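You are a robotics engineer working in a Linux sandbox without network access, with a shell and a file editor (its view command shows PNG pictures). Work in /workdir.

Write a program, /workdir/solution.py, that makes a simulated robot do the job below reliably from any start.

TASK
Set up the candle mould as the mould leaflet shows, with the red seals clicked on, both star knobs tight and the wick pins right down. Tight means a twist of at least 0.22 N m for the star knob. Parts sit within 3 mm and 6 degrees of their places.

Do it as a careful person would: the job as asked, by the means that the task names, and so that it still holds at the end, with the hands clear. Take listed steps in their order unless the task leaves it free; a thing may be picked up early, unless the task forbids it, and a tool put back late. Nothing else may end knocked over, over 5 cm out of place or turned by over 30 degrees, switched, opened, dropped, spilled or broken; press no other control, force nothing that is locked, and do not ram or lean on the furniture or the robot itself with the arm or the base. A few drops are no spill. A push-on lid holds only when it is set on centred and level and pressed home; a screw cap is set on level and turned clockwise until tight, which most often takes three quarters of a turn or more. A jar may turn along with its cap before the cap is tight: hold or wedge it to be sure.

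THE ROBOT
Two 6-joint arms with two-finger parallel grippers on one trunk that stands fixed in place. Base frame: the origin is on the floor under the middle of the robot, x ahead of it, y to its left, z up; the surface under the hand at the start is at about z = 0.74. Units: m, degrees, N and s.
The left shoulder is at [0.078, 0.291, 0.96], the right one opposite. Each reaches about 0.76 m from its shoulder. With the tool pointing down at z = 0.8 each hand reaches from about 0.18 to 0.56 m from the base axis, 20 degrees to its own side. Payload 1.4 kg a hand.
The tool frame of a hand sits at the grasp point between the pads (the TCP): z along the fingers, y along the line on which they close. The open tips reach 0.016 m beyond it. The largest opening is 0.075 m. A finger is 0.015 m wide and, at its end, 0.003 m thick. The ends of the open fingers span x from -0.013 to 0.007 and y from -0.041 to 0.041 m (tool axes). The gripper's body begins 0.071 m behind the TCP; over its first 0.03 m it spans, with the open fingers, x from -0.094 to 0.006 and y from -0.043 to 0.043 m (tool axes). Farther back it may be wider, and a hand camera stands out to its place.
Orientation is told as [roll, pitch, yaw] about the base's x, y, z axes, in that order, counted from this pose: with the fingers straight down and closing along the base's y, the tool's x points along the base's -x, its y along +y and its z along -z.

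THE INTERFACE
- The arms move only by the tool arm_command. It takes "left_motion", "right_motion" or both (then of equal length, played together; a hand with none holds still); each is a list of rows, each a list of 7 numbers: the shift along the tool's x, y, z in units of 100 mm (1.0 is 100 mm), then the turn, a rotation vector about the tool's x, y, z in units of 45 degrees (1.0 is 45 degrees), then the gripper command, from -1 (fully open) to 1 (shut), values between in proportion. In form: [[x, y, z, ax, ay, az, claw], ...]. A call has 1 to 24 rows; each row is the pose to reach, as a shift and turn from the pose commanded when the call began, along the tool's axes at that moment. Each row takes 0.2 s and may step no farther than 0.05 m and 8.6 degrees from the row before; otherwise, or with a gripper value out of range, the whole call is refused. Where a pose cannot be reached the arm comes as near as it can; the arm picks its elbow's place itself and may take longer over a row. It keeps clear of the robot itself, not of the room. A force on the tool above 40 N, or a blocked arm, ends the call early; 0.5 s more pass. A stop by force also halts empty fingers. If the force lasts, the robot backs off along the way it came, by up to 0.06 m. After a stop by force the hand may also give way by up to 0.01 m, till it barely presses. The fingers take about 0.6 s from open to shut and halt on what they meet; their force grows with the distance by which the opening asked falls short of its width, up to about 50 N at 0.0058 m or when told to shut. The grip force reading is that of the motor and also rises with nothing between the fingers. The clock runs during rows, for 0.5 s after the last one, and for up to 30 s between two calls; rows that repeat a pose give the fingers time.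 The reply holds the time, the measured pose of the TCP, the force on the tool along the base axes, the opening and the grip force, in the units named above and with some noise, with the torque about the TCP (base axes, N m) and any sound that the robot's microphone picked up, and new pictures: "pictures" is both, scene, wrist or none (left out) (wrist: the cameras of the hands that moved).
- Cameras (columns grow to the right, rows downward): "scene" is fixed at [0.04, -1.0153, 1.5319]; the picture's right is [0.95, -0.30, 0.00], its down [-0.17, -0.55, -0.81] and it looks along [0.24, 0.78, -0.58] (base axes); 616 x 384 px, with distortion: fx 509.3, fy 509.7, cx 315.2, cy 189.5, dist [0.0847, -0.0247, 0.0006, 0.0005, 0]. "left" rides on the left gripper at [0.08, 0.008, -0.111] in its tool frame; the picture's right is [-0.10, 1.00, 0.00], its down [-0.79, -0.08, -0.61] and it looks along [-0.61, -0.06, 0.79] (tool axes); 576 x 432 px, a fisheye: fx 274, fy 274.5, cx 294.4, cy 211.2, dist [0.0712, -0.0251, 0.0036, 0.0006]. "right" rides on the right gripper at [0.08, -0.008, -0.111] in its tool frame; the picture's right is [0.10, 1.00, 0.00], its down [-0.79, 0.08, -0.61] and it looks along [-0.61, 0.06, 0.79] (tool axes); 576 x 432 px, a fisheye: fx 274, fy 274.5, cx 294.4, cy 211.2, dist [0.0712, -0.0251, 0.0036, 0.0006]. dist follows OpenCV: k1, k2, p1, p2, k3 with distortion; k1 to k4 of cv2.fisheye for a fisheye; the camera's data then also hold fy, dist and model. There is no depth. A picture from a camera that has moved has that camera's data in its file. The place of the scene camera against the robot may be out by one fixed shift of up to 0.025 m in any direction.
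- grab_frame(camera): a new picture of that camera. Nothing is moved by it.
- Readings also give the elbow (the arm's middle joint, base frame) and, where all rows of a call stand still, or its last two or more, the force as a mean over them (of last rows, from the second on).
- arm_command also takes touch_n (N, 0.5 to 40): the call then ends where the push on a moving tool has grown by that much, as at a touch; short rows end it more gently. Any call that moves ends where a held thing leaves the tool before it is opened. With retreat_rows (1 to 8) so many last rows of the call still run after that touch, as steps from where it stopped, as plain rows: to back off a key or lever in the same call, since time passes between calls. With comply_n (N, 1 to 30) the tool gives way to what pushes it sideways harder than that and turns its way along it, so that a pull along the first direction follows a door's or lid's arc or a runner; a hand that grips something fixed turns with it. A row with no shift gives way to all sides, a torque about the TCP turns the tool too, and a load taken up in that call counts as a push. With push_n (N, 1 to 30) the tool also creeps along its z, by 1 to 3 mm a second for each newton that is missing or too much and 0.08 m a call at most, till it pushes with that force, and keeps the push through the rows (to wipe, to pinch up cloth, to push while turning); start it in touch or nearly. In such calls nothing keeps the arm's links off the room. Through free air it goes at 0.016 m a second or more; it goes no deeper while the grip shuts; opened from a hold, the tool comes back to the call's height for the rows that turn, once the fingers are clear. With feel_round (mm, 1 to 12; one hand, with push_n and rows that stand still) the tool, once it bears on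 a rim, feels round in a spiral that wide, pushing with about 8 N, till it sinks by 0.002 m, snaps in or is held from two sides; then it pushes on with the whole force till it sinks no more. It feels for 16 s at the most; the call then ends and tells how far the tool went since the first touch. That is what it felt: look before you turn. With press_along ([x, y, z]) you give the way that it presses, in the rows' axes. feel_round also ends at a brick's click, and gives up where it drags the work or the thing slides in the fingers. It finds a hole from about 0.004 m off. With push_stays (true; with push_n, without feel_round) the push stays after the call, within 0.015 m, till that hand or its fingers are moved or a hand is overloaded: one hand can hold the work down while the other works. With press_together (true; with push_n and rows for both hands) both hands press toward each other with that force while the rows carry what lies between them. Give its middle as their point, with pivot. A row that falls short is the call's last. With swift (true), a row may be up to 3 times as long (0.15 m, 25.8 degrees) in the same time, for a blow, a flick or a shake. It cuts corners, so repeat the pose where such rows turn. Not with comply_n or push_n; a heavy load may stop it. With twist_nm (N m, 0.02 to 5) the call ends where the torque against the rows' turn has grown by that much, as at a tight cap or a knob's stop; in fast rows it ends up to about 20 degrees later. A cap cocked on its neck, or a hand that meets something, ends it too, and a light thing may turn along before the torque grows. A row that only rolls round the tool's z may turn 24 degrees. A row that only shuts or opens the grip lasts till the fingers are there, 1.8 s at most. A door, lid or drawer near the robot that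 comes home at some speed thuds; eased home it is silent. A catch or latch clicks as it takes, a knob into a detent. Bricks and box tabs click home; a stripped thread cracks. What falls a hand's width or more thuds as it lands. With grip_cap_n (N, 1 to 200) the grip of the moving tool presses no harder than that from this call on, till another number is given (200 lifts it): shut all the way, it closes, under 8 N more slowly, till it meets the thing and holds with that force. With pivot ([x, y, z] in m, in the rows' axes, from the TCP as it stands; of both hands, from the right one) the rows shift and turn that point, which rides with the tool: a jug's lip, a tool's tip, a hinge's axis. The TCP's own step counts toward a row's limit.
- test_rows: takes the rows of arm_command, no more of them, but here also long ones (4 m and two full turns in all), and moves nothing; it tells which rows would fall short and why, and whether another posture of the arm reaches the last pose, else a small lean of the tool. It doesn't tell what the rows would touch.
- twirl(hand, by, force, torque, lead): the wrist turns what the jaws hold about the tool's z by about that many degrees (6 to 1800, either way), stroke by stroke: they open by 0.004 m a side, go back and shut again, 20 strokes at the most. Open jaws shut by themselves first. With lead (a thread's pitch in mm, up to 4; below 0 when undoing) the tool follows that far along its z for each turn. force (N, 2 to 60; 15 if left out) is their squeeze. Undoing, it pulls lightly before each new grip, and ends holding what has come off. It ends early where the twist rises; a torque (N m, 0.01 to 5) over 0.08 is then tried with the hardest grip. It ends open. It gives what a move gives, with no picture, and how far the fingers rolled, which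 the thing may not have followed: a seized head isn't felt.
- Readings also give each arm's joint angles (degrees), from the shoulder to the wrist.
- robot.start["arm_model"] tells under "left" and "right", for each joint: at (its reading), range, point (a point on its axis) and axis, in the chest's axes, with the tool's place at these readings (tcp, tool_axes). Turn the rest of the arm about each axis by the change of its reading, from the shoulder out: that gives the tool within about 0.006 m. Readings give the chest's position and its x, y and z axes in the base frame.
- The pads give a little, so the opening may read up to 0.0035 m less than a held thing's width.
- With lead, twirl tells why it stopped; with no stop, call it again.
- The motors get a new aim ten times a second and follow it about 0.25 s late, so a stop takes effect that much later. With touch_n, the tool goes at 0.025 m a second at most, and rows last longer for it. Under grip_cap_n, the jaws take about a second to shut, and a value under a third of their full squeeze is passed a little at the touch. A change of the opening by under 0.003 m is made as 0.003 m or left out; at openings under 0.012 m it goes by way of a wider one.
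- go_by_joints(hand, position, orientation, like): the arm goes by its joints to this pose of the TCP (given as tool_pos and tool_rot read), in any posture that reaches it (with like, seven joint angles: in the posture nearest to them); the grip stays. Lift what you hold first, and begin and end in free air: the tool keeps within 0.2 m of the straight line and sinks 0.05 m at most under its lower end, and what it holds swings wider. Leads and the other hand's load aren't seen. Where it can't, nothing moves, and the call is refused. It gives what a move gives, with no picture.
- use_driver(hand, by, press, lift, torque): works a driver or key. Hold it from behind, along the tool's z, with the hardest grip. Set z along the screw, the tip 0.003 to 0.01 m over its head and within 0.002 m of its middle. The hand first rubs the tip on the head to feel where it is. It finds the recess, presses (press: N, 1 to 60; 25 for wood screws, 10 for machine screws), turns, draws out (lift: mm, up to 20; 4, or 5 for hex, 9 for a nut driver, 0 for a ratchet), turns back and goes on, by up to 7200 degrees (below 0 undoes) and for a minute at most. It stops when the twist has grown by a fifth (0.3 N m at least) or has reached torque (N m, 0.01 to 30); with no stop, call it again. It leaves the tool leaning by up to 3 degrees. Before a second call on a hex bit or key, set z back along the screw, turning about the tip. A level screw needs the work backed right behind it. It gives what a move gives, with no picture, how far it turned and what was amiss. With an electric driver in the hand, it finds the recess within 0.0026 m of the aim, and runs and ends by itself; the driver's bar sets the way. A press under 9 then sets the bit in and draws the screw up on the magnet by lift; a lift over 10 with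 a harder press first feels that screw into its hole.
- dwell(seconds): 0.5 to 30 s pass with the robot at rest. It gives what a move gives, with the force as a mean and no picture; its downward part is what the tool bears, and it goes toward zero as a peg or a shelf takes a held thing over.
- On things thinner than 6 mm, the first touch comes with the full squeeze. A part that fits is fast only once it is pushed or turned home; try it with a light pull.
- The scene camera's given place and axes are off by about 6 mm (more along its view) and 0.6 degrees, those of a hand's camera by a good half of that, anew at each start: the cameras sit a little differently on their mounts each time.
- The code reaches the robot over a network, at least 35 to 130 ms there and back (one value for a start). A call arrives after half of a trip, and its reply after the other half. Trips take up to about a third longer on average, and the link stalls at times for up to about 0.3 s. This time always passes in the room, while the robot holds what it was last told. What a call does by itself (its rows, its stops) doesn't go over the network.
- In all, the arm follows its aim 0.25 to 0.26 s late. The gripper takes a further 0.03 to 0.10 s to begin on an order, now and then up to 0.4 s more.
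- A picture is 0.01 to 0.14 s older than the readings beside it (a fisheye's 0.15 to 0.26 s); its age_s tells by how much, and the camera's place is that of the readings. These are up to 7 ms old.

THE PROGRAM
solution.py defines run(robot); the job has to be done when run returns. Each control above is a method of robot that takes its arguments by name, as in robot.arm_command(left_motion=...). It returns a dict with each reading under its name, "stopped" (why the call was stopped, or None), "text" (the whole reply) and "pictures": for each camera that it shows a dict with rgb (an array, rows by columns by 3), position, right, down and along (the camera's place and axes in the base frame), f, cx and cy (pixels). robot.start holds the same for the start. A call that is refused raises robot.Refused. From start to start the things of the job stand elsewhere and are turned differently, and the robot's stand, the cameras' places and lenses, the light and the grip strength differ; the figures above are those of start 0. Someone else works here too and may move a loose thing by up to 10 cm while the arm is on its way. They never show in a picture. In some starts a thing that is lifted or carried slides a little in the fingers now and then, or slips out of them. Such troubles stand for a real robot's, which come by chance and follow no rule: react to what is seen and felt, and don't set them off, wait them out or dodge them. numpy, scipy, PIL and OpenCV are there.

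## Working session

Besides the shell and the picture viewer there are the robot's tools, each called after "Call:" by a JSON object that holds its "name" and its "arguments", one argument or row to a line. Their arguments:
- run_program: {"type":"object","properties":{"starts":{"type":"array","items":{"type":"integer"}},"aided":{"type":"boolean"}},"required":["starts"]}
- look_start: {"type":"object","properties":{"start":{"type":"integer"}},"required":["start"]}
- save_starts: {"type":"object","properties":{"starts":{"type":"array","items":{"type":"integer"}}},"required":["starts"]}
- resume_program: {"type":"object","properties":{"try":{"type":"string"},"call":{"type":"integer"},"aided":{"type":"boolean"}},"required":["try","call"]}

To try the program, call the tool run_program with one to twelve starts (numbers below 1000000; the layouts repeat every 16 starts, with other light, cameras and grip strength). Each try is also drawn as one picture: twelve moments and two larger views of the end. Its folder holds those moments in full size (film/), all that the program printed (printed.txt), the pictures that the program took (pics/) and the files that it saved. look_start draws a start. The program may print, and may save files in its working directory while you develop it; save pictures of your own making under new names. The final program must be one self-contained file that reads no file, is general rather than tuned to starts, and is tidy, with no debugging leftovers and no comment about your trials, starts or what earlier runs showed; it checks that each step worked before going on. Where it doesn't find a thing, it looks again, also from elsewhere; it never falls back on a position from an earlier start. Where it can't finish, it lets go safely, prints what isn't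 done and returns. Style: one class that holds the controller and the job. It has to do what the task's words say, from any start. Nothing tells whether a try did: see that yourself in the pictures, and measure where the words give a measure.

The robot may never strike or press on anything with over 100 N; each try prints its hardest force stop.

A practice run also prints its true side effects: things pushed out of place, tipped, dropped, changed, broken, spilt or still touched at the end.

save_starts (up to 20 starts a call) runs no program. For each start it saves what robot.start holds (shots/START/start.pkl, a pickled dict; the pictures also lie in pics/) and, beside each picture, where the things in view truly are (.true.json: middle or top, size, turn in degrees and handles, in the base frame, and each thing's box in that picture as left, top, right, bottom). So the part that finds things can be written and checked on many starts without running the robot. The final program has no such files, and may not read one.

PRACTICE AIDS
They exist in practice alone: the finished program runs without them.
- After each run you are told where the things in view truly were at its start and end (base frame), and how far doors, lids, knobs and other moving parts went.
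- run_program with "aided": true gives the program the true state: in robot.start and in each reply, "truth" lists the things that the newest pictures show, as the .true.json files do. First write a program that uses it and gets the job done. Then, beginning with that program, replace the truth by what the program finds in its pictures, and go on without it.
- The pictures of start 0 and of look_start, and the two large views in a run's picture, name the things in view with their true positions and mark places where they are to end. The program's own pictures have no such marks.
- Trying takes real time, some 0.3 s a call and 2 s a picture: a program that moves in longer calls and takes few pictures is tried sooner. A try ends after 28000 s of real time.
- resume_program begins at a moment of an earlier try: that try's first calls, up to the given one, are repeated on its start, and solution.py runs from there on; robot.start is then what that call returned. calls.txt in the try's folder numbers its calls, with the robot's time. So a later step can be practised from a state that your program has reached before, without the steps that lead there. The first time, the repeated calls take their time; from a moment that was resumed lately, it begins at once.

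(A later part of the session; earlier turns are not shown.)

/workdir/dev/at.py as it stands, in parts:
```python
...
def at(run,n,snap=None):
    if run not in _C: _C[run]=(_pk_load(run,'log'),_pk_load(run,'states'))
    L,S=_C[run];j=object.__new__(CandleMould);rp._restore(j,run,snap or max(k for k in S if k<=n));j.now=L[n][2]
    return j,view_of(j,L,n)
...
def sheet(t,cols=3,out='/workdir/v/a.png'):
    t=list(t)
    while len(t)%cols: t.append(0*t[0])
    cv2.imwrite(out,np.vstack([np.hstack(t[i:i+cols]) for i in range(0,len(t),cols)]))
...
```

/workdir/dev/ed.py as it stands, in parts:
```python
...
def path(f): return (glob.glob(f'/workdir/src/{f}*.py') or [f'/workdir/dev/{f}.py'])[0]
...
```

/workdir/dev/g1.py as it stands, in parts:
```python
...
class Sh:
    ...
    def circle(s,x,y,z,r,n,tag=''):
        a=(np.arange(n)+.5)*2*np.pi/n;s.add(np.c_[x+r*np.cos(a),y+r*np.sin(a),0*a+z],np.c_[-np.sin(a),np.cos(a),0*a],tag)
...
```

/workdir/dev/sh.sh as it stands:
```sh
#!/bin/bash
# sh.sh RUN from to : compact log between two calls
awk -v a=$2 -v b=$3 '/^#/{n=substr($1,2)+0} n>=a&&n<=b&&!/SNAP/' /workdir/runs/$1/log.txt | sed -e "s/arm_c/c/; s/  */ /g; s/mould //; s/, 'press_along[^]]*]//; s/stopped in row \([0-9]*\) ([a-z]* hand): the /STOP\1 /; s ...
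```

```bash
cd /workdir; dev/sh.sh 028_start52 474 499 | grep -v "fit_load\|fit wick bar\|fit pouring" | sed 's/ F \[\([^]]*\)\] \[[^]]*\]/ F[\1]/' | cut -c1-140 | head -42; cat > dev/t1.py <<'E'
import sys;sys.path.insert(0,'/workdir/dev')
from at import *
t=[]
for n in (504,513):
    j,v=at('028_start52',n,None);j2=at('028_start52',n+5)[0];a=j2.arms['right'];im=v.rgb[...,::-1].copy()
    im=cv2.resize(im[20:300,160:440],None,fx=2.5,fy=2.5,interpolation=cv2.INTER_CUBIC)
    cv2.circle(im,tuple(np.int32((a.tip-(160,20)+.5)*2.5)),8,(255,0,255),1);t.append(im);print(a.tip)
sheet(t,2)
E
python3 dev/t1.py
```

```text
#474 975s r c1P [-7.4 29.0 273.8] [-0 -30 1] load[1.2 29.6 145.6][0.2 -0.2 -0.1] F[-2 -1 -1] w12.5 57N 
 true wick pin [-5 31 211] -78.0 5 foot 146
 fit wick pin v[474] s0.99/82 b0.1 [8.5 33.3 146.0][1.4 -4.0 0.0] d [-3.3 2.4 0.5] [0.8 1.5 -0.1]
 fit wick pin v[474] s0.99/82 b0.1 [8.5 33.3 146.0][1.5 -4.0 0.0] d [-3.4 2.4 0.5] [0.8 1.5 -0.2]
 lined [0.7 30.5 145.7][0.1 -0.2 0.0]
#475 977s r c4 [-8.8 29.2 264.2] [-0 -30 1] load[-1.1 29.4 136.0][-0.0 0.2 -0.1] F[0 -0 1] w12.5 57N 
 true wick pin [-6 30 201] -78.0 5 foot 136
>> line_up right
#476 978s r c1P [-8.9 29.2 264.2] [-0 -30 1] load[-1.2 29.4 136.0][-0.0 0.2 -0.1] F[1 0 1] w12.5 56N 
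 true wick pin [-6 30 201] -78.0 5 foot 136
 fit wick pin v[476] s0.97/82 b0.2 [6.7 32.7 136.0][1.3 -3.5 -0.0] d [-3.3 2.5 0.4] [0.8 1.4 -0.2]
 fit wick pin v[476] s0.98/82 b0.2 [6.8 32.7 136.0][1.3 -3.6 -0.0] d [-3.2 2.6 0.4] [0.8 1.4 -0.2]
#477 979s r c1 [-8.6 28.7 263.7] [-0 -30 1] load[-0.9 28.9 135.4][-0.1 0.2 -0.1] F[0 -0 -0] w12.5 57N 
 true wick pin [-6 30 201] -78.0 5 foot 135
#478 979s r c1P [-8.6 28.7 263.6] [-0 -30 1] load[-0.9 28.9 135.3][-0.1 0.2 -0.1] F[1 1 -0] w12.5 57N 
 true wick pin [-6 29 201] -78.0 5 foot 135
 fit wick pin v[478] s0.98/82 b0.2 [6.7 32.0 135.6][1.3 -3.6 -0.1] d [-3.0 2.6 0.4] [0.8 1.4 -0.2]
 fit wick pin v[478] s0.98/82 b0.2 [6.8 32.0 135.6][1.3 -3.7 -0.1] d [-3.0 2.6 0.4] [0.8 1.3 -0.2]
#479 980s r c1 [-8.7 29.7 264.6] [-0 -30 1] load[-0.8 29.8 136.2][-0.1 0.1 -0.1] F[-1 -0 -0] w12.5 57N 
 true wick pin [-5 30 202] -78.0 5 foot 136
#480 981s r c1P [-8.7 29.7 264.6] [-0 -30 1] load[-0.8 29.8 136.2][-0.1 0.1 -0.1] F[-1 -1 -1] w12.5 57N 
 true wick pin [-5 30 202] -78.0 5 foot 136
 fit wick pin v[480] s0.48/84 b0.2 [12.4 29.1 136.6][-0.3 -5.8 0.3] d [1.6 -0.5 0.6] [-0.9 -0.7 0.2]
 fit wick pin v[480] s0.99/82 b0.2 [7.8 32.2 136.4][1.3 -3.8 -0.1] d [-3.0 2.6 0.4] [0.8 1.3 -0.2]
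#481 982s r c1 [-8.1 29.1 264.4] [-0 -30 1] load[-0.2 29.3 136.1][-0.1 0.1 -0.1] F[-1 0 0] w12.5 57N 
 true wick pin [-5 30 202] -78.0 5 foot 136
#482 983s r c1P [-8.1 29.1 264.4] [-0 -30 1] load[-0.2 29.3 136.1][-0.1 0.1 -0.1] F[-1 -1 -1] w12.5 57N 
 true wick pin [-5 30 202] -78.0 5 foot 136
 fit wick pin v[482] s0.51/85 b0.2 [12.4 29.1 136.6][-0.4 -5.8 0.3] d [1.5 -0.6 0.6] [-0.9 -0.7 0.2]
 fit wick pin v[482] s0.99/82 b0.2 [7.6 32.2 136.5][1.3 -3.7 -0.1] d [-3.3 2.6 0.4] [0.8 1.4 -0.2]
 lined [-0.2 29.4 136.2][-0.1 0.1 -0.1]
#483 988s r c24 {'touch_n': 5} [-11.5 29.2 192.9] [-0 -29 1] load[-5.1 29.5 64.5][-0.0 0.8 0.1] F[-1 0 0] w12.5 57N 
 true wick pin [-10 29 130] -78.0 6 foot 65
#484 992s r c16 {'touch_n': 5} [-14.8 28.8 159.6] [0 -29 1] load[-10.5 29.1 31.1][-0.0 1.7 0.2] F[-1 -0 -1] w12.5 57N STOP13 force on the to
 true wick pin [-14 30 97] -78.0 7 foot 31
#485 993s r c6 {'touch_n': 5} [-14.6 28.3 159.6] [-0 -29 1] load[-10.3 28.6 31.1][-0.0 1.7 0.1] F[-3 -0 1] w12.5 57N STOP2 force on the tool
 true wick pin [-14 30 97] -78.0 7 foot 31
#486 998s r c23 [-8.5 30.1 274.2] [-0 -31 1] load[0.1 31.2 145.9][0.4 -0.2 0.1] F[-2 -2 -1] w12.5 57N 
 true wick pin [-5 31 211] -78.0 5 foot 146
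>> line_up right
#487 999s r c1P [-8.4 30.1 274.3] [-0 -31 1] load[0.2 31.2 146.0][0.4 -0.2 0.1] F[-1 -1 -2] w12.5 57N 
 true wick pin [-5 31 212] -78.0 5 foot 146
[300.98  60.82]Traceback (most recent call last):
  File "/workdir/dev/t1.py", line 5, in <module>
    j,v=at('028_start52',n,None);j2=at('028_start52',n+5)[0];a=j2.arms['right'];im=v.rgb[...,::-1].copy()
                                    ~~^^^^^^^^^^^^^^^^^^^
  File "/workdir/dev/at.py", line 9, in at
    return j,view_of(j,L,n)
             ~~~~~~~^^^^^^^
  File "/workdir/dev/at.py", line 13, in view_of
    o=L[n][2];keep=getattr(j,"now",None);j.now=o;h=next(c for c in o['pictures'] if c!='scene');p=o['pictures'][h];p['rgb']=cv2.imdecode(p['png'],1);p['n']=n
                                                   ~~~~^^^^^^^^^^^^^^^^^^^^^^^^^^^^^^^^^^^^^^^^
StopIteration
```

View /workdir/v/a.png

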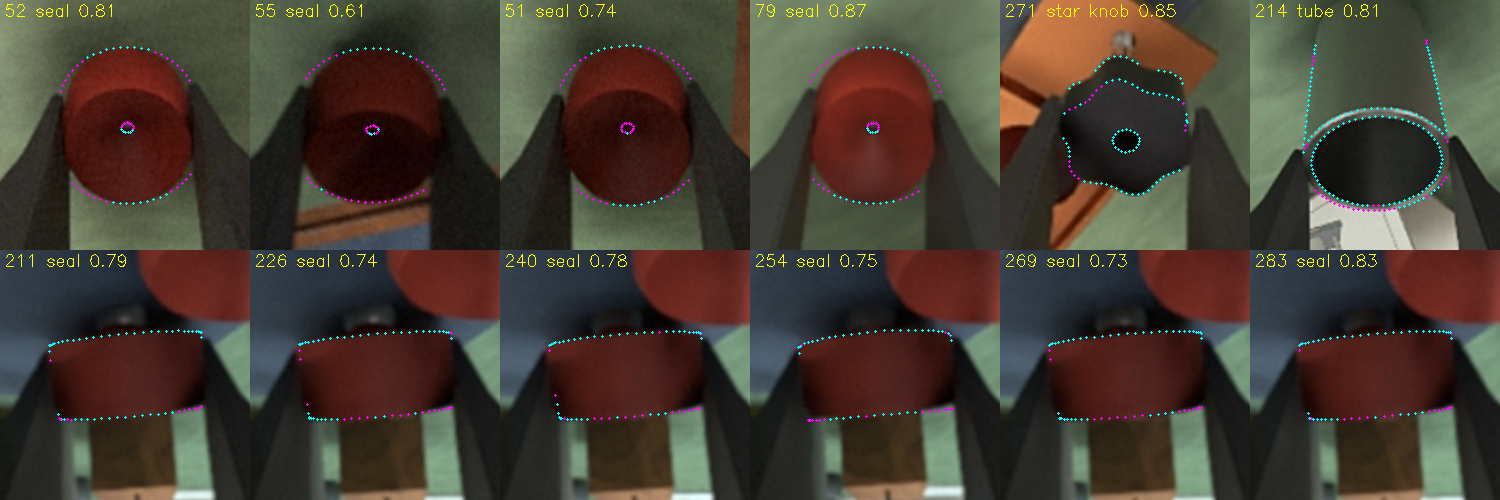

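```bash
cd /workdir; ls; wc -l src/*.py dev/*.py; cat build.sh; cat src/a_geo.py
```

```text
build.sh
dev
mont.py
pics
runs
shots
solution.py
src
start0
tl.sh
up.py
v
   408 src/a_geo.py
   346 src/b_shapes.py
   901 src/c_job.py
   383 dev/a_geo_v4.py
   401 dev/a_geo_v5.py
   408 dev/a_geo_v6.py
    31 dev/at.py
    14 dev/b1.py
    16 dev/b2.py
   284 dev/b_shapes_v4.py
   324 dev/b_shapes_v5.py
   346 dev/b_shapes_v6.py
    54 dev/c1.py
    20 dev/c2.py
    28 dev/c3.py
    28 dev/c4.py
   383 dev/c_job_v1.py
   545 dev/c_job_v2.py
   586 dev/c_job_v3.py
   690 dev/c_job_v4.py
   725 dev/c_job_v5.py
   901 dev/c_job_v6.py
    21 dev/chk.py
    24 dev/clut.py
    13 dev/cmd.py
    24 dev/col.py
    11 dev/crop.py
    26 dev/dims.py
    17 dev/drop.py
    28 dev/e1.py
    28 dev/e2.py
     7 dev/ed.py
    22 dev/err.py
     9 dev/f2.py
    14 dev/f3.py
    23 dev/feas.py
    39 dev/feas2.py
    12 dev/fs.py
    39 dev/g0.py
    98 dev/g1.py
   107 dev/harness.py
    21 dev/kin0.py
    18 dev/lag.py
    14 dev/lay.py
    13 dev/m1.py
    23 dev/m2.py
    48 dev/m3.py
     9 dev/old.py
     9 dev/p1.py
     9 dev/p2.py
    12 dev/pics.py
    28 dev/rp.py
    32 dev/s1.py
    20 dev/slides.py
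     8 dev/t1.py
    19 dev/t2.py
    29 dev/t3.py
    17 dev/t4.py
    17 dev/t5.py
    10 dev/t6.py
    67 dev/t7.py
    18 dev/topple.py
    11 dev/tr.py
    59 dev/xlib.py
  8895 total
#!/bin/bash
# build.sh            -> solution.py with harness;  build.sh RUN CALL -> with replay;  build.sh final -> clean
cd /workdir
cat src/a_geo.py src/b_shapes.py src/c_job.py > solution.py
[ "$1" = final ] && exit 0
cat dev/harness.py >> solution.py
[ -n "$1" ] && echo "REPLAY = ('$1', $2)" >> solution.py
[ -f dev/extra.py ] && cat dev/extra.py >> solution.py
python3 -c "import ast;ast.parse(open('solution.py').read())"
"""Set up the candle mould: seals, tubes, pouring plate, star knobs, wick bar, wick pins.

The arms' readings are some degrees out, so each arm is first calibrated against the mould base
as its hand camera sees it. From then on all poses are in the mould's frame: the origin is on the
table under the middle of the base, x points away from the robot, y along the base, z up.
Parts are measured by fitting their edges to the hand pictures, on the table and in the fingers.
"""
from functools import lru_cache
from itertools import groupby, permutations, product
from types import SimpleNamespace as Record

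import cv2
import numpy as np
from scipy.optimize import least_squares
from scipy.spatial import ConvexHull
from scipy.spatial.transform import Rotation

MM = 0.001
DEG = np.pi / 180
X, Y, Z = np.eye(3)
DOWN = np.diag([-1.0, 1.0, -1.0])
SIDE = {"left": 1, "right": -1}
TABLE_Z = 0.74
OPEN = 0.075
TIP = 0.0155


# ---------------------------------------------------------------- poses and arm kinematics

def pose(position=(0, 0, 0), axes=np.eye(3)):
    T = np.eye(4)
    T[:3, :3], T[:3, 3] = axes, position
    return T


def inverse(T):
    return pose(-T[:3, :3].T @ T[:3, 3], T[:3, :3].T)


def apply(T, points):
    return np.asarray(points) @ T[:3, :3].T + T[:3, 3]


def turn(vector):
    return cv2.Rodrigues(np.array(vector, float))[0]


def twist(six):
    return pose(six[:3], turn(six[3:6]))


def untwist(T):
    return np.r_[T[:3, 3], Rotation.from_matrix(T[:3, :3]).as_rotvec()]


def blend(A, B, share):
    return A @ twist(share * untwist(inverse(A) @ B))


def shifted(T, shift):
    return pose(T[:3, 3] + shift, T[:3, :3])


def turned(T, vector, about):
    """T turned about an axis through the point `about`."""
    return pose(about, turn(vector)) @ pose(-np.asarray(about)) @ T


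def flat(x, y, z=0.0, yaw=0.0):
    return pose((x, y, z), turn(yaw * Z))


def heading(T):
    return np.arctan2(T[1, 0], T[0, 0])


def slant(T):
    return np.arccos(np.clip(T[2, 2], -1, 1))


def pointing(yaw, tilt=0.0, roll=0.0):
    """Tool axes: the fingers point down, tilted away from the camera, which looks toward yaw."""
    return turn(yaw * Z) @ turn(-tilt * Y) @ turn(roll * X) @ DOWN


def spread(xy, z, tilt, yaw):
    """Standard deviations of a pose, from millimetres and degrees."""
    return np.array([xy * MM, xy * MM, z * MM, tilt * DEG, tilt * DEG, yaw * DEG])


UPPER_ARM = 0.264
FOREARM = np.array([0.245, 0.0, 0.06])
WRIST_DROP = 0.074
WRIST_TO_TCP = np.array([-0.044, 0.0, -0.1663])
JOINT_LOW = np.array([-140, -80, 0, -84, 8, -114]) * DEG
JOINT_HIGH = np.array([165, 112, 158, 84, 172, 114]) * DEG
# With a straighter elbow the forces that are read mean nothing.
FULL_STRETCH = 0.511


def arm_root(hand):
    return np.array([0.06, 0.3 * SIDE[hand], 0.96])


def forward(hand, q):
    """The tool pose at the joint angles q, in the robot's frame."""
    side = SIDE[hand]
    swing, pitch = turn(-side * q[0] * Z), turn((q[1] + q[2] + q[3] - np.pi) * Y)
    wrist = (0.02 * X + turn(q[1] * Y) @ (UPPER_ARM * Z) + turn((q[1] + q[2] - np.pi / 2) * Y) @ FOREARM
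             - pitch @ (WRIST_DROP * Z))
    axes = swing @ pitch @ turn(side * (q[4] - np.pi / 2) * X) @ turn(side * q[5] * Z)
    return pose(arm_root(hand) + swing @ wrist + axes @ WRIST_TO_TCP, axes @ DOWN)


def joints(hand, T):
    """The joint angles for a tool pose; the elbow comes out straight if it is too far."""
    side, axes = SIDE[hand], T[:3, :3] @ DOWN
    wrist = T[:3, 3] - axes @ WRIST_TO_TCP - arm_root(hand)
    swing = np.arctan2(wrist[1], wrist[0])
    M = turn(-swing * Z) @ axes
    pitch, lean, roll = np.arctan2(M[0, 2], M[2, 2]), np.arcsin(-M[1, 2]), np.arctan2(M[1, 0], M[1, 1])
    out = np.hypot(wrist[0], wrist[1]) + WRIST_DROP * np.sin(pitch) - 0.02
    up = wrist[2] + WRIST_DROP * np.cos(pitch)
    a, b = UPPER_ARM, np.linalg.norm(FOREARM)
    bend = np.arccos(np.clip((out ** 2 + up ** 2 - a * a - b * b) / (2 * a * b), -1, 1))
    shoulder = np.arctan2(out, up) - np.arctan2(b * np.sin(bend), a + b * np.cos(bend))
    elbow = bend + np.arctan2(FOREARM[2], FOREARM[0])
    return np.array([-side * swing, shoulder, elbow, pitch + np.pi - shoulder - elbow,
                     np.pi / 2 + side * lean, side * roll])


# ---------------------------------------------------------------- convex solids

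def solid(corners):
    corners = np.array(corners, float)
    planes = np.unique(ConvexHull(corners).equations.round(6), axis=0)
    return Record(corners=corners, planes=planes)


def block(x0, x1, y0, y1, z0, z1):
    return solid([(x, y, z) for x in (x0, x1) for y in (y0, y1) for z in (z0, z1)])


def column(y, z0, z1, r0, r1=None):
    angles = np.arange(16) * np.pi / 8
    return solid([(r * np.cos(a), y + r * np.sin(a), z) for a in angles for r, z in ((r0, z0), (r1 or r0, z1))])


def surface(solids, step=5 * MM):
    """Points all over the faces of the solids."""
    points = []
    for body in solids:
        for corners in body.corners[ConvexHull(body.corners).simplices]:
            n = int(np.linalg.norm(corners - np.roll(corners, 1, 0), axis=1).max() / step) + 1
            points.append(np.array([(i, j, n - i - j) for i in range(n + 1) for j in range(n + 1 - i)]) / n @ corners)
    points = np.vstack(points)
    return points[np.unique((points / step).round(), axis=0, return_index=True)[1]]


def hidden(points, eye, solids, margin):
    """Which points the solids, grown by margin, hide from the eye."""
    out = np.zeros(len(points), bool)
    for body in solids:
        normals, offsets = body.planes[:, :3], body.planes[:, 3] - margin
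        start, end = points @ normals.T + offsets, normals @ eye + offsets
        crossing = start / np.where(np.abs(start - end) < 1e-9, 1e-9, start - end)
        enter = np.where(start > 0, crossing, 0).max(1)
        leave = np.where(end > 0, crossing, 1).min(1)
        out |= (enter < leave) & ~((start > 0) & (end > 0)).any(1)
    return out


def clearance(points, solids):
    """A lower bound of the distance between the points and the solids."""
    return min((points @ b.planes[:, :3].T + b.planes[:, 3]).max(1).min(initial=1.0) for b in solids)


FINGER_SECTIONS = ((-0.011, 0.0055, 0.003, TIP), (-0.034, 0.0055, 0.009, -0.009),
                   (-0.060, 0.0055, 0.020, -0.034), (-0.094, 0.0055, 0.027, -0.050),
                   (-0.094, 0.0055, 0.027, -0.075))
HAND_BODY = [block(-0.094, 0.006, -0.046, 0.046, -0.101, -0.061), block(-0.080, -0.010, -0.036, 0.036, -0.25, -0.10)]
CAMERA_BODY = [block(0.0, 0.080, -0.018, 0.018, -0.135, -0.115), block(0.062, 0.108, -0.026, 0.026, -0.145, -0.100)]
LINE_OF_SIGHT = [solid([(0.08, side * 0.012, -0.111) for side in (-1, 1)]
                       + [(x, side * 0.018, z) for x, z in ((0.012, -0.04), (0.04, -0.015)) for side in (-1, 1)])]


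@lru_cache(maxsize=None)
def finger_solids(width_mm):
    half = width_mm * MM / 2
    return [solid([(x, side * (half + y), z) for x0, x1, thick, z in pair for x in (x0, x1) for y in (0, thick)])
            for side in (-1, 1) for pair in zip(FINGER_SECTIONS, FINGER_SECTIONS[1:])]


def hand_solids(width):
    return finger_solids(round(width / MM)) + HAND_BODY


@lru_cache(maxsize=None)
def hand_corners(width):
    return np.vstack([body.corners for body in hand_solids(width) + CAMERA_BODY])


@lru_cache(maxsize=None)
def hand_points(width):
    return surface(hand_solids(width) + CAMERA_BODY, 25 * MM)


ROBOT_BODY = [block(-0.2, 0.162, -0.5, 0.5, 0.6, 0.85)] + [
    solid(column(0, -0.16, 0.12, 0.075).corners + arm_root(hand)) for hand in SIDE]


def slack(hand, q, width=0.0):
    """How far the arm is from a joint's end, from its full stretch, or from the robot's body (2 mm a degree)."""
    stretch = np.linalg.norm(UPPER_ARM * Z + turn((q[2] - np.pi / 2) * Y) @ FOREARM)
    angle = min((q - JOINT_LOW).min(), (JOINT_HIGH - q).min(), (FULL_STRETCH - stretch) * DEG / (2 * MM))
    if angle <= 0:
        return angle
    return min(angle, clearance(apply(forward(hand, q), hand_points(width)), ROBOT_BODY) * DEG / (2 * MM))


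# ---------------------------------------------------------------- pictures and edge fitting

# A cue is the direction in which the colour inside an edge differs from the colour outside it.
ANY = np.zeros(3)
LIGHT = np.array([0.3, 0.59, 0.11])
DARK = -LIGHT
RED = np.array([1.0, -1.0, 0.0])
BLUE = np.array([0.0, -1.0, 1.0])
GREY = np.array([0.7, -1.4, 0.7])
YELLOW = np.array([0.5, 0.5, -1.0])
BLUR = 0.5
# How many pixels away edges are sought, round by round.
NEAR, WIDE, FAR = (5, 3, 2, 1.5), (10, 7, 5, 3, 2, 1.5), (14, 10, 7, 5, 3, 2, 1.5)


def make_view(picture, hand, width):
    """A hand picture with its lens and its read pose; colours are relative to the table's mat."""
    rgb = cv2.GaussianBlur(picture["rgb"].astype(np.float32), (0, 0), 0.6)
    green = (rgb[..., 1] > 1.08 * np.maximum(rgb[..., 0], rgb[..., 2])) & (rgb[..., 1] > 60)
    mat = np.median(rgb[green], axis=0) if green.sum() > 500 else np.array([105, 135, 100], np.float32)
    u, _, vt = np.linalg.svd(np.array([picture["right"], picture["down"], picture["along"]]).T)
    return Record(hand=hand, width=width, colour=rgb / mat, mat=mat, read=pose(picture["position"], u @ vt),
                  focus=np.array([picture["f"], picture["fy"]]), centre=np.array([picture["cx"], picture["cy"]]),
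                  warp=np.r_[np.asarray(picture["dist"])[3::-1], 1.0], camera=None, tool=None, held=[])


def project(view, points):
    """Pixels of points that are given in the camera's frame."""
    radius = np.hypot(points[..., 0], points[..., 1]) + 1e-12
    angle = np.arctan2(radius, points[..., 2])
    bent = angle * np.polyval(view.warp, np.minimum(angle, 1.6) ** 2)
    return points[..., :2] * (bent / radius)[..., None] * view.focus + view.centre


def rays(view, pixels):
    offset = (np.asarray(pixels, float) - view.centre) / view.focus
    bent = np.linalg.norm(offset, axis=-1) + 1e-12
    angle = bent
    for _ in range(8):
        angle = bent / np.polyval(view.warp, angle ** 2)
    return np.concatenate([offset * (np.sin(angle) / bent)[..., None], np.cos(angle)[..., None]], -1)


def sample(image, pixels):
    pixels = pixels.astype(np.float32)
    return cv2.remap(image, pixels[..., 0], pixels[..., 1], cv2.INTER_CUBIC, borderMode=cv2.BORDER_REPLICATE)


def in_picture(view, pixels):
    size = np.array(view.colour.shape[1::-1])
    return ((pixels > 3) & (pixels < size - 4)).all(-1) & (np.linalg.norm(pixels - view.centre, axis=-1) < 296)


def segment(a, b, cue, step=3 * MM):
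    """Edge points as rows of position, tangent and cue; the inside is to the left of the tangent."""
    a, b = np.array(a, float), np.array(b, float)
    length = np.linalg.norm(b - a)
    count = max(2, round(length / step))
    points = a + (np.arange(count)[:, None] + 0.5) / count * (b - a)
    return np.hstack([points, np.tile(np.r_[(b - a) / length, cue], (count, 1))])


def ring(y, z, radius, cue, step=2 * MM, lobes=0, depth=0.0):
    angles = np.linspace(0, 2 * np.pi, max(14, round(2 * np.pi * radius / step)), endpoint=False)
    r, slope = radius - depth * (np.cos(lobes * angles) + 1), depth * lobes * np.sin(lobes * angles)
    out, along = (np.c_[np.cos(a), np.sin(a), 0 * a] for a in (angles, angles + np.pi / 2))
    tangents = along + out * (slope / r)[:, None]
    tangents /= np.linalg.norm(tangents, axis=1)[:, None]
    return np.hstack([out * r[:, None] + (0, y, z), tangents, np.tile(cue, (len(angles), 1))])


def flanks(eye, y, z0, z1, r0, r1, cue, step=3 * MM):
    """The two outline edges of an upright cylinder or cone."""
    toward = eye[:2] - (0, y)
    at_eye = r0 + (r1 - r0) * (eye[2] - z0) / (z1 - z0)
    opening = np.arccos(np.clip(at_eye / (np.linalg.norm(toward) + 1e-9), -1, 1))
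    edges = []
    for side in (1, -1):
        angle = np.arctan2(toward[1], toward[0]) + side * opening
        ends = [(r * np.cos(angle), y + r * np.sin(angle), z) for r, z in ((r0, z0), (r1, z1))]
        edges.append(segment(*ends[::side], cue, step))
    return np.vstack(edges)


def rectangle(half_x, half_y, z, cue):
    corners = [(half_x, -half_y, z), (half_x, half_y, z), (-half_x, half_y, z), (-half_x, -half_y, z)]
    return np.vstack([segment(corners[i - 1], corners[i], cue) for i in range(4)])


def facing(edges, eye):
    """For the level edges of an upright wall: how squarely the wall's outside faces the eye."""
    toward = eye - edges[:, :3]
    return np.cross(edges[:, 3:6], toward)[:, 2] / -np.linalg.norm(toward, axis=1)


def reverse(edges):
    return edges * (1, 1, 1, -1, -1, -1, 1, 1, 1)


def outline(eye, top, foot, crease=None):
    """The parts of a body's top and foot edges that bound it as seen from the eye, and its crease from above."""
    above, below = eye[2] > top[0, 2], eye[2] < foot[0, 2]
    near_top, near_foot = facing(top, eye) > 0.03, facing(foot, eye) > 0.03
    edges = [top[~near_top] if above else reverse(top[near_top]), reverse(foot[~near_foot]) if below else foot[near_foot]]
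    if crease is not None and eye[2] - top[0, 2] > 0.1 * np.linalg.norm(eye):
        edges.append(crease[facing(crease, eye) > 0.2])
    return np.vstack(edges)


def drum(eye, z0, z1, r0, r1, cue, step=2 * MM):
    """The whole outline of a cylinder or cone."""
    ends = outline(eye, ring(0, z1, r1, cue, step), ring(0, z0, r0, cue, step))
    return np.vstack([ends, flanks(eye, 0, z0, z1, r0, r1, cue, 1.3 * step)])


def visible_edges(view, shape, T, others):
    """The edges of a shape at pose T that nothing hides; others are (solids, pose) pairs."""
    eye = apply(inverse(T), view.camera[:3, 3])
    edges = (shape.fallen.edges if shape.fallen and T[2, 2] < 0.9 else shape.edges)(eye)
    edges = edges[in_picture(view, project(view, apply(inverse(view.camera) @ T, edges[:, :3])))]
    edges = edges[~hidden(edges[:, :3], eye, shape.solids if len(shape.solids) > 1 else [], -0.4 * MM)]
    for solids, place, margin in [(hand_solids(view.width), view.tool, 1.0 * MM), *view.held, *others]:
        to_other = inverse(place) @ T
        edges = edges[~hidden(apply(to_other, edges[:, :3]), apply(to_other, eye), solids, margin)]
    return edges


def edge_profiles(view, M, edges, reach):
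    """Pixels, inward normals, and the edge strength at each offset along the normals."""
    pixels = project(view, apply(M, edges[:, :3]))
    tangents = project(view, apply(M, edges[:, :3] + 1e-4 * edges[:, 3:6])) - pixels
    tangents /= np.linalg.norm(tangents, axis=1)[:, None] + 1e-12
    normals = np.c_[tangents[:, 1], -tangents[:, 0]]
    offsets = np.arange(-reach - 1, reach + 1.01, 0.25)
    lines = pixels[:, None] + offsets[:, None] * normals[:, None]
    colours = sum(sample(view.colour, lines + along * tangents[:, None]) for along in (-0.8, 0, 0.8)) / 3
    change = colours[:, 4:] - colours[:, :-4]
    cues = edges[:, 6:9]
    strength = np.where(cues.any(1)[:, None], np.einsum("nsc,nc->ns", change, cues),
                        np.linalg.norm(change, axis=2) / np.sqrt(3))
    return pixels, normals, offsets[2:-2], strength


def match_edges(view, M, edges, reach):
    """For each edge point the best edge in the picture: its pixel, the normal and a weight."""
    pixels, normals, offsets, strength = edge_profiles(view, M, edges, reach)
    peaks = np.zeros_like(strength)
    middle = strength[:, 1:-1]
    peaks[:, 1:-1] = middle * ((middle >= strength[:, 2:]) & (middle > strength[:, :-2]))
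    peaks = np.maximum(peaks, 0) * np.exp(-(offsets / reach) ** 2)
    rows, best = np.arange(len(edges)), np.clip(peaks.argmax(1), 1, len(offsets) - 2)
    a, b, c = (strength[rows, best + k] for k in (-1, 0, 1))
    found = offsets[best] + 0.25 * np.clip(0.5 * (a - c) / (a - 2 * b + c - 1e-9), -1, 1)
    return pixels + found[:, None] * normals, normals, np.clip((peaks[rows, best] - 0.01) / 0.03, 0, 1)


def fit(views, shape, guess, sigma, about=None, reaches=NEAR, others=(), start=None):
    """Fit a shape's pose to the pictures; sigma holds it near the guess, in the frame `about`.

    A seventh unknown takes up the blur, which moves all edges inward or outward alike.
    Gives the pose, its covariance, the share of the visible edge points found, and their number.
    """
    about = guess if about is None else about
    inside = inverse(about) @ guess
    state = np.zeros(7) if start is None else np.r_[untwist(inverse(about) @ start @ inverse(inside)), 0.0]
    prior = np.diag(1 / np.r_[sigma, BLUR] ** 2)
    for reach in reaches:
        T, terms = about @ twist(state) @ inside, []
        for view in views:
            edges = visible_edges(view, shape, T, others)
            edges = edges[edges[:, 6:].any(1) | (reach < 6)]
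            if len(edges):
                terms.append((view, edges, *match_edges(view, inverse(view.camera) @ T, edges, reach)))
        for _ in range(3):
            normal, slope, hits, seen = prior.copy(), prior @ state, 0.0, 0
            probes = [about @ twist(state[:6] + step) @ inside for step in np.vstack([np.zeros(6), 1e-6 * np.eye(6)])]
            for view, edges, found, normals, weight in terms:
                to_camera, signed = inverse(view.camera), edges[:, 6:].any(1)
                miss = [((project(view, apply(to_camera @ P, edges[:, :3])) - found) * normals).sum(1) for P in probes]
                J = np.c_[(np.array(miss[1:]) - miss[0]).T / 1e-6, signed]
                error = miss[0] + state[6] * signed
                trust = weight / (1 + (4 * error / reach) ** 2) / (0.45 * reach) ** 2
                normal += J.T @ (J * trust[:, None])
                slope += J.T @ (trust * error)
                hits, seen = hits + (weight * (np.abs(error) < 0.9)).sum(), seen + len(edges)
            state = state - np.linalg.solve(normal, slope)
    return Record(pose=about @ twist(state) @ inside, covariance=np.linalg.inv(normal)[:6, :6],
                  score=hits / max(seen, 1), seen=seen, blur=state[6])
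```

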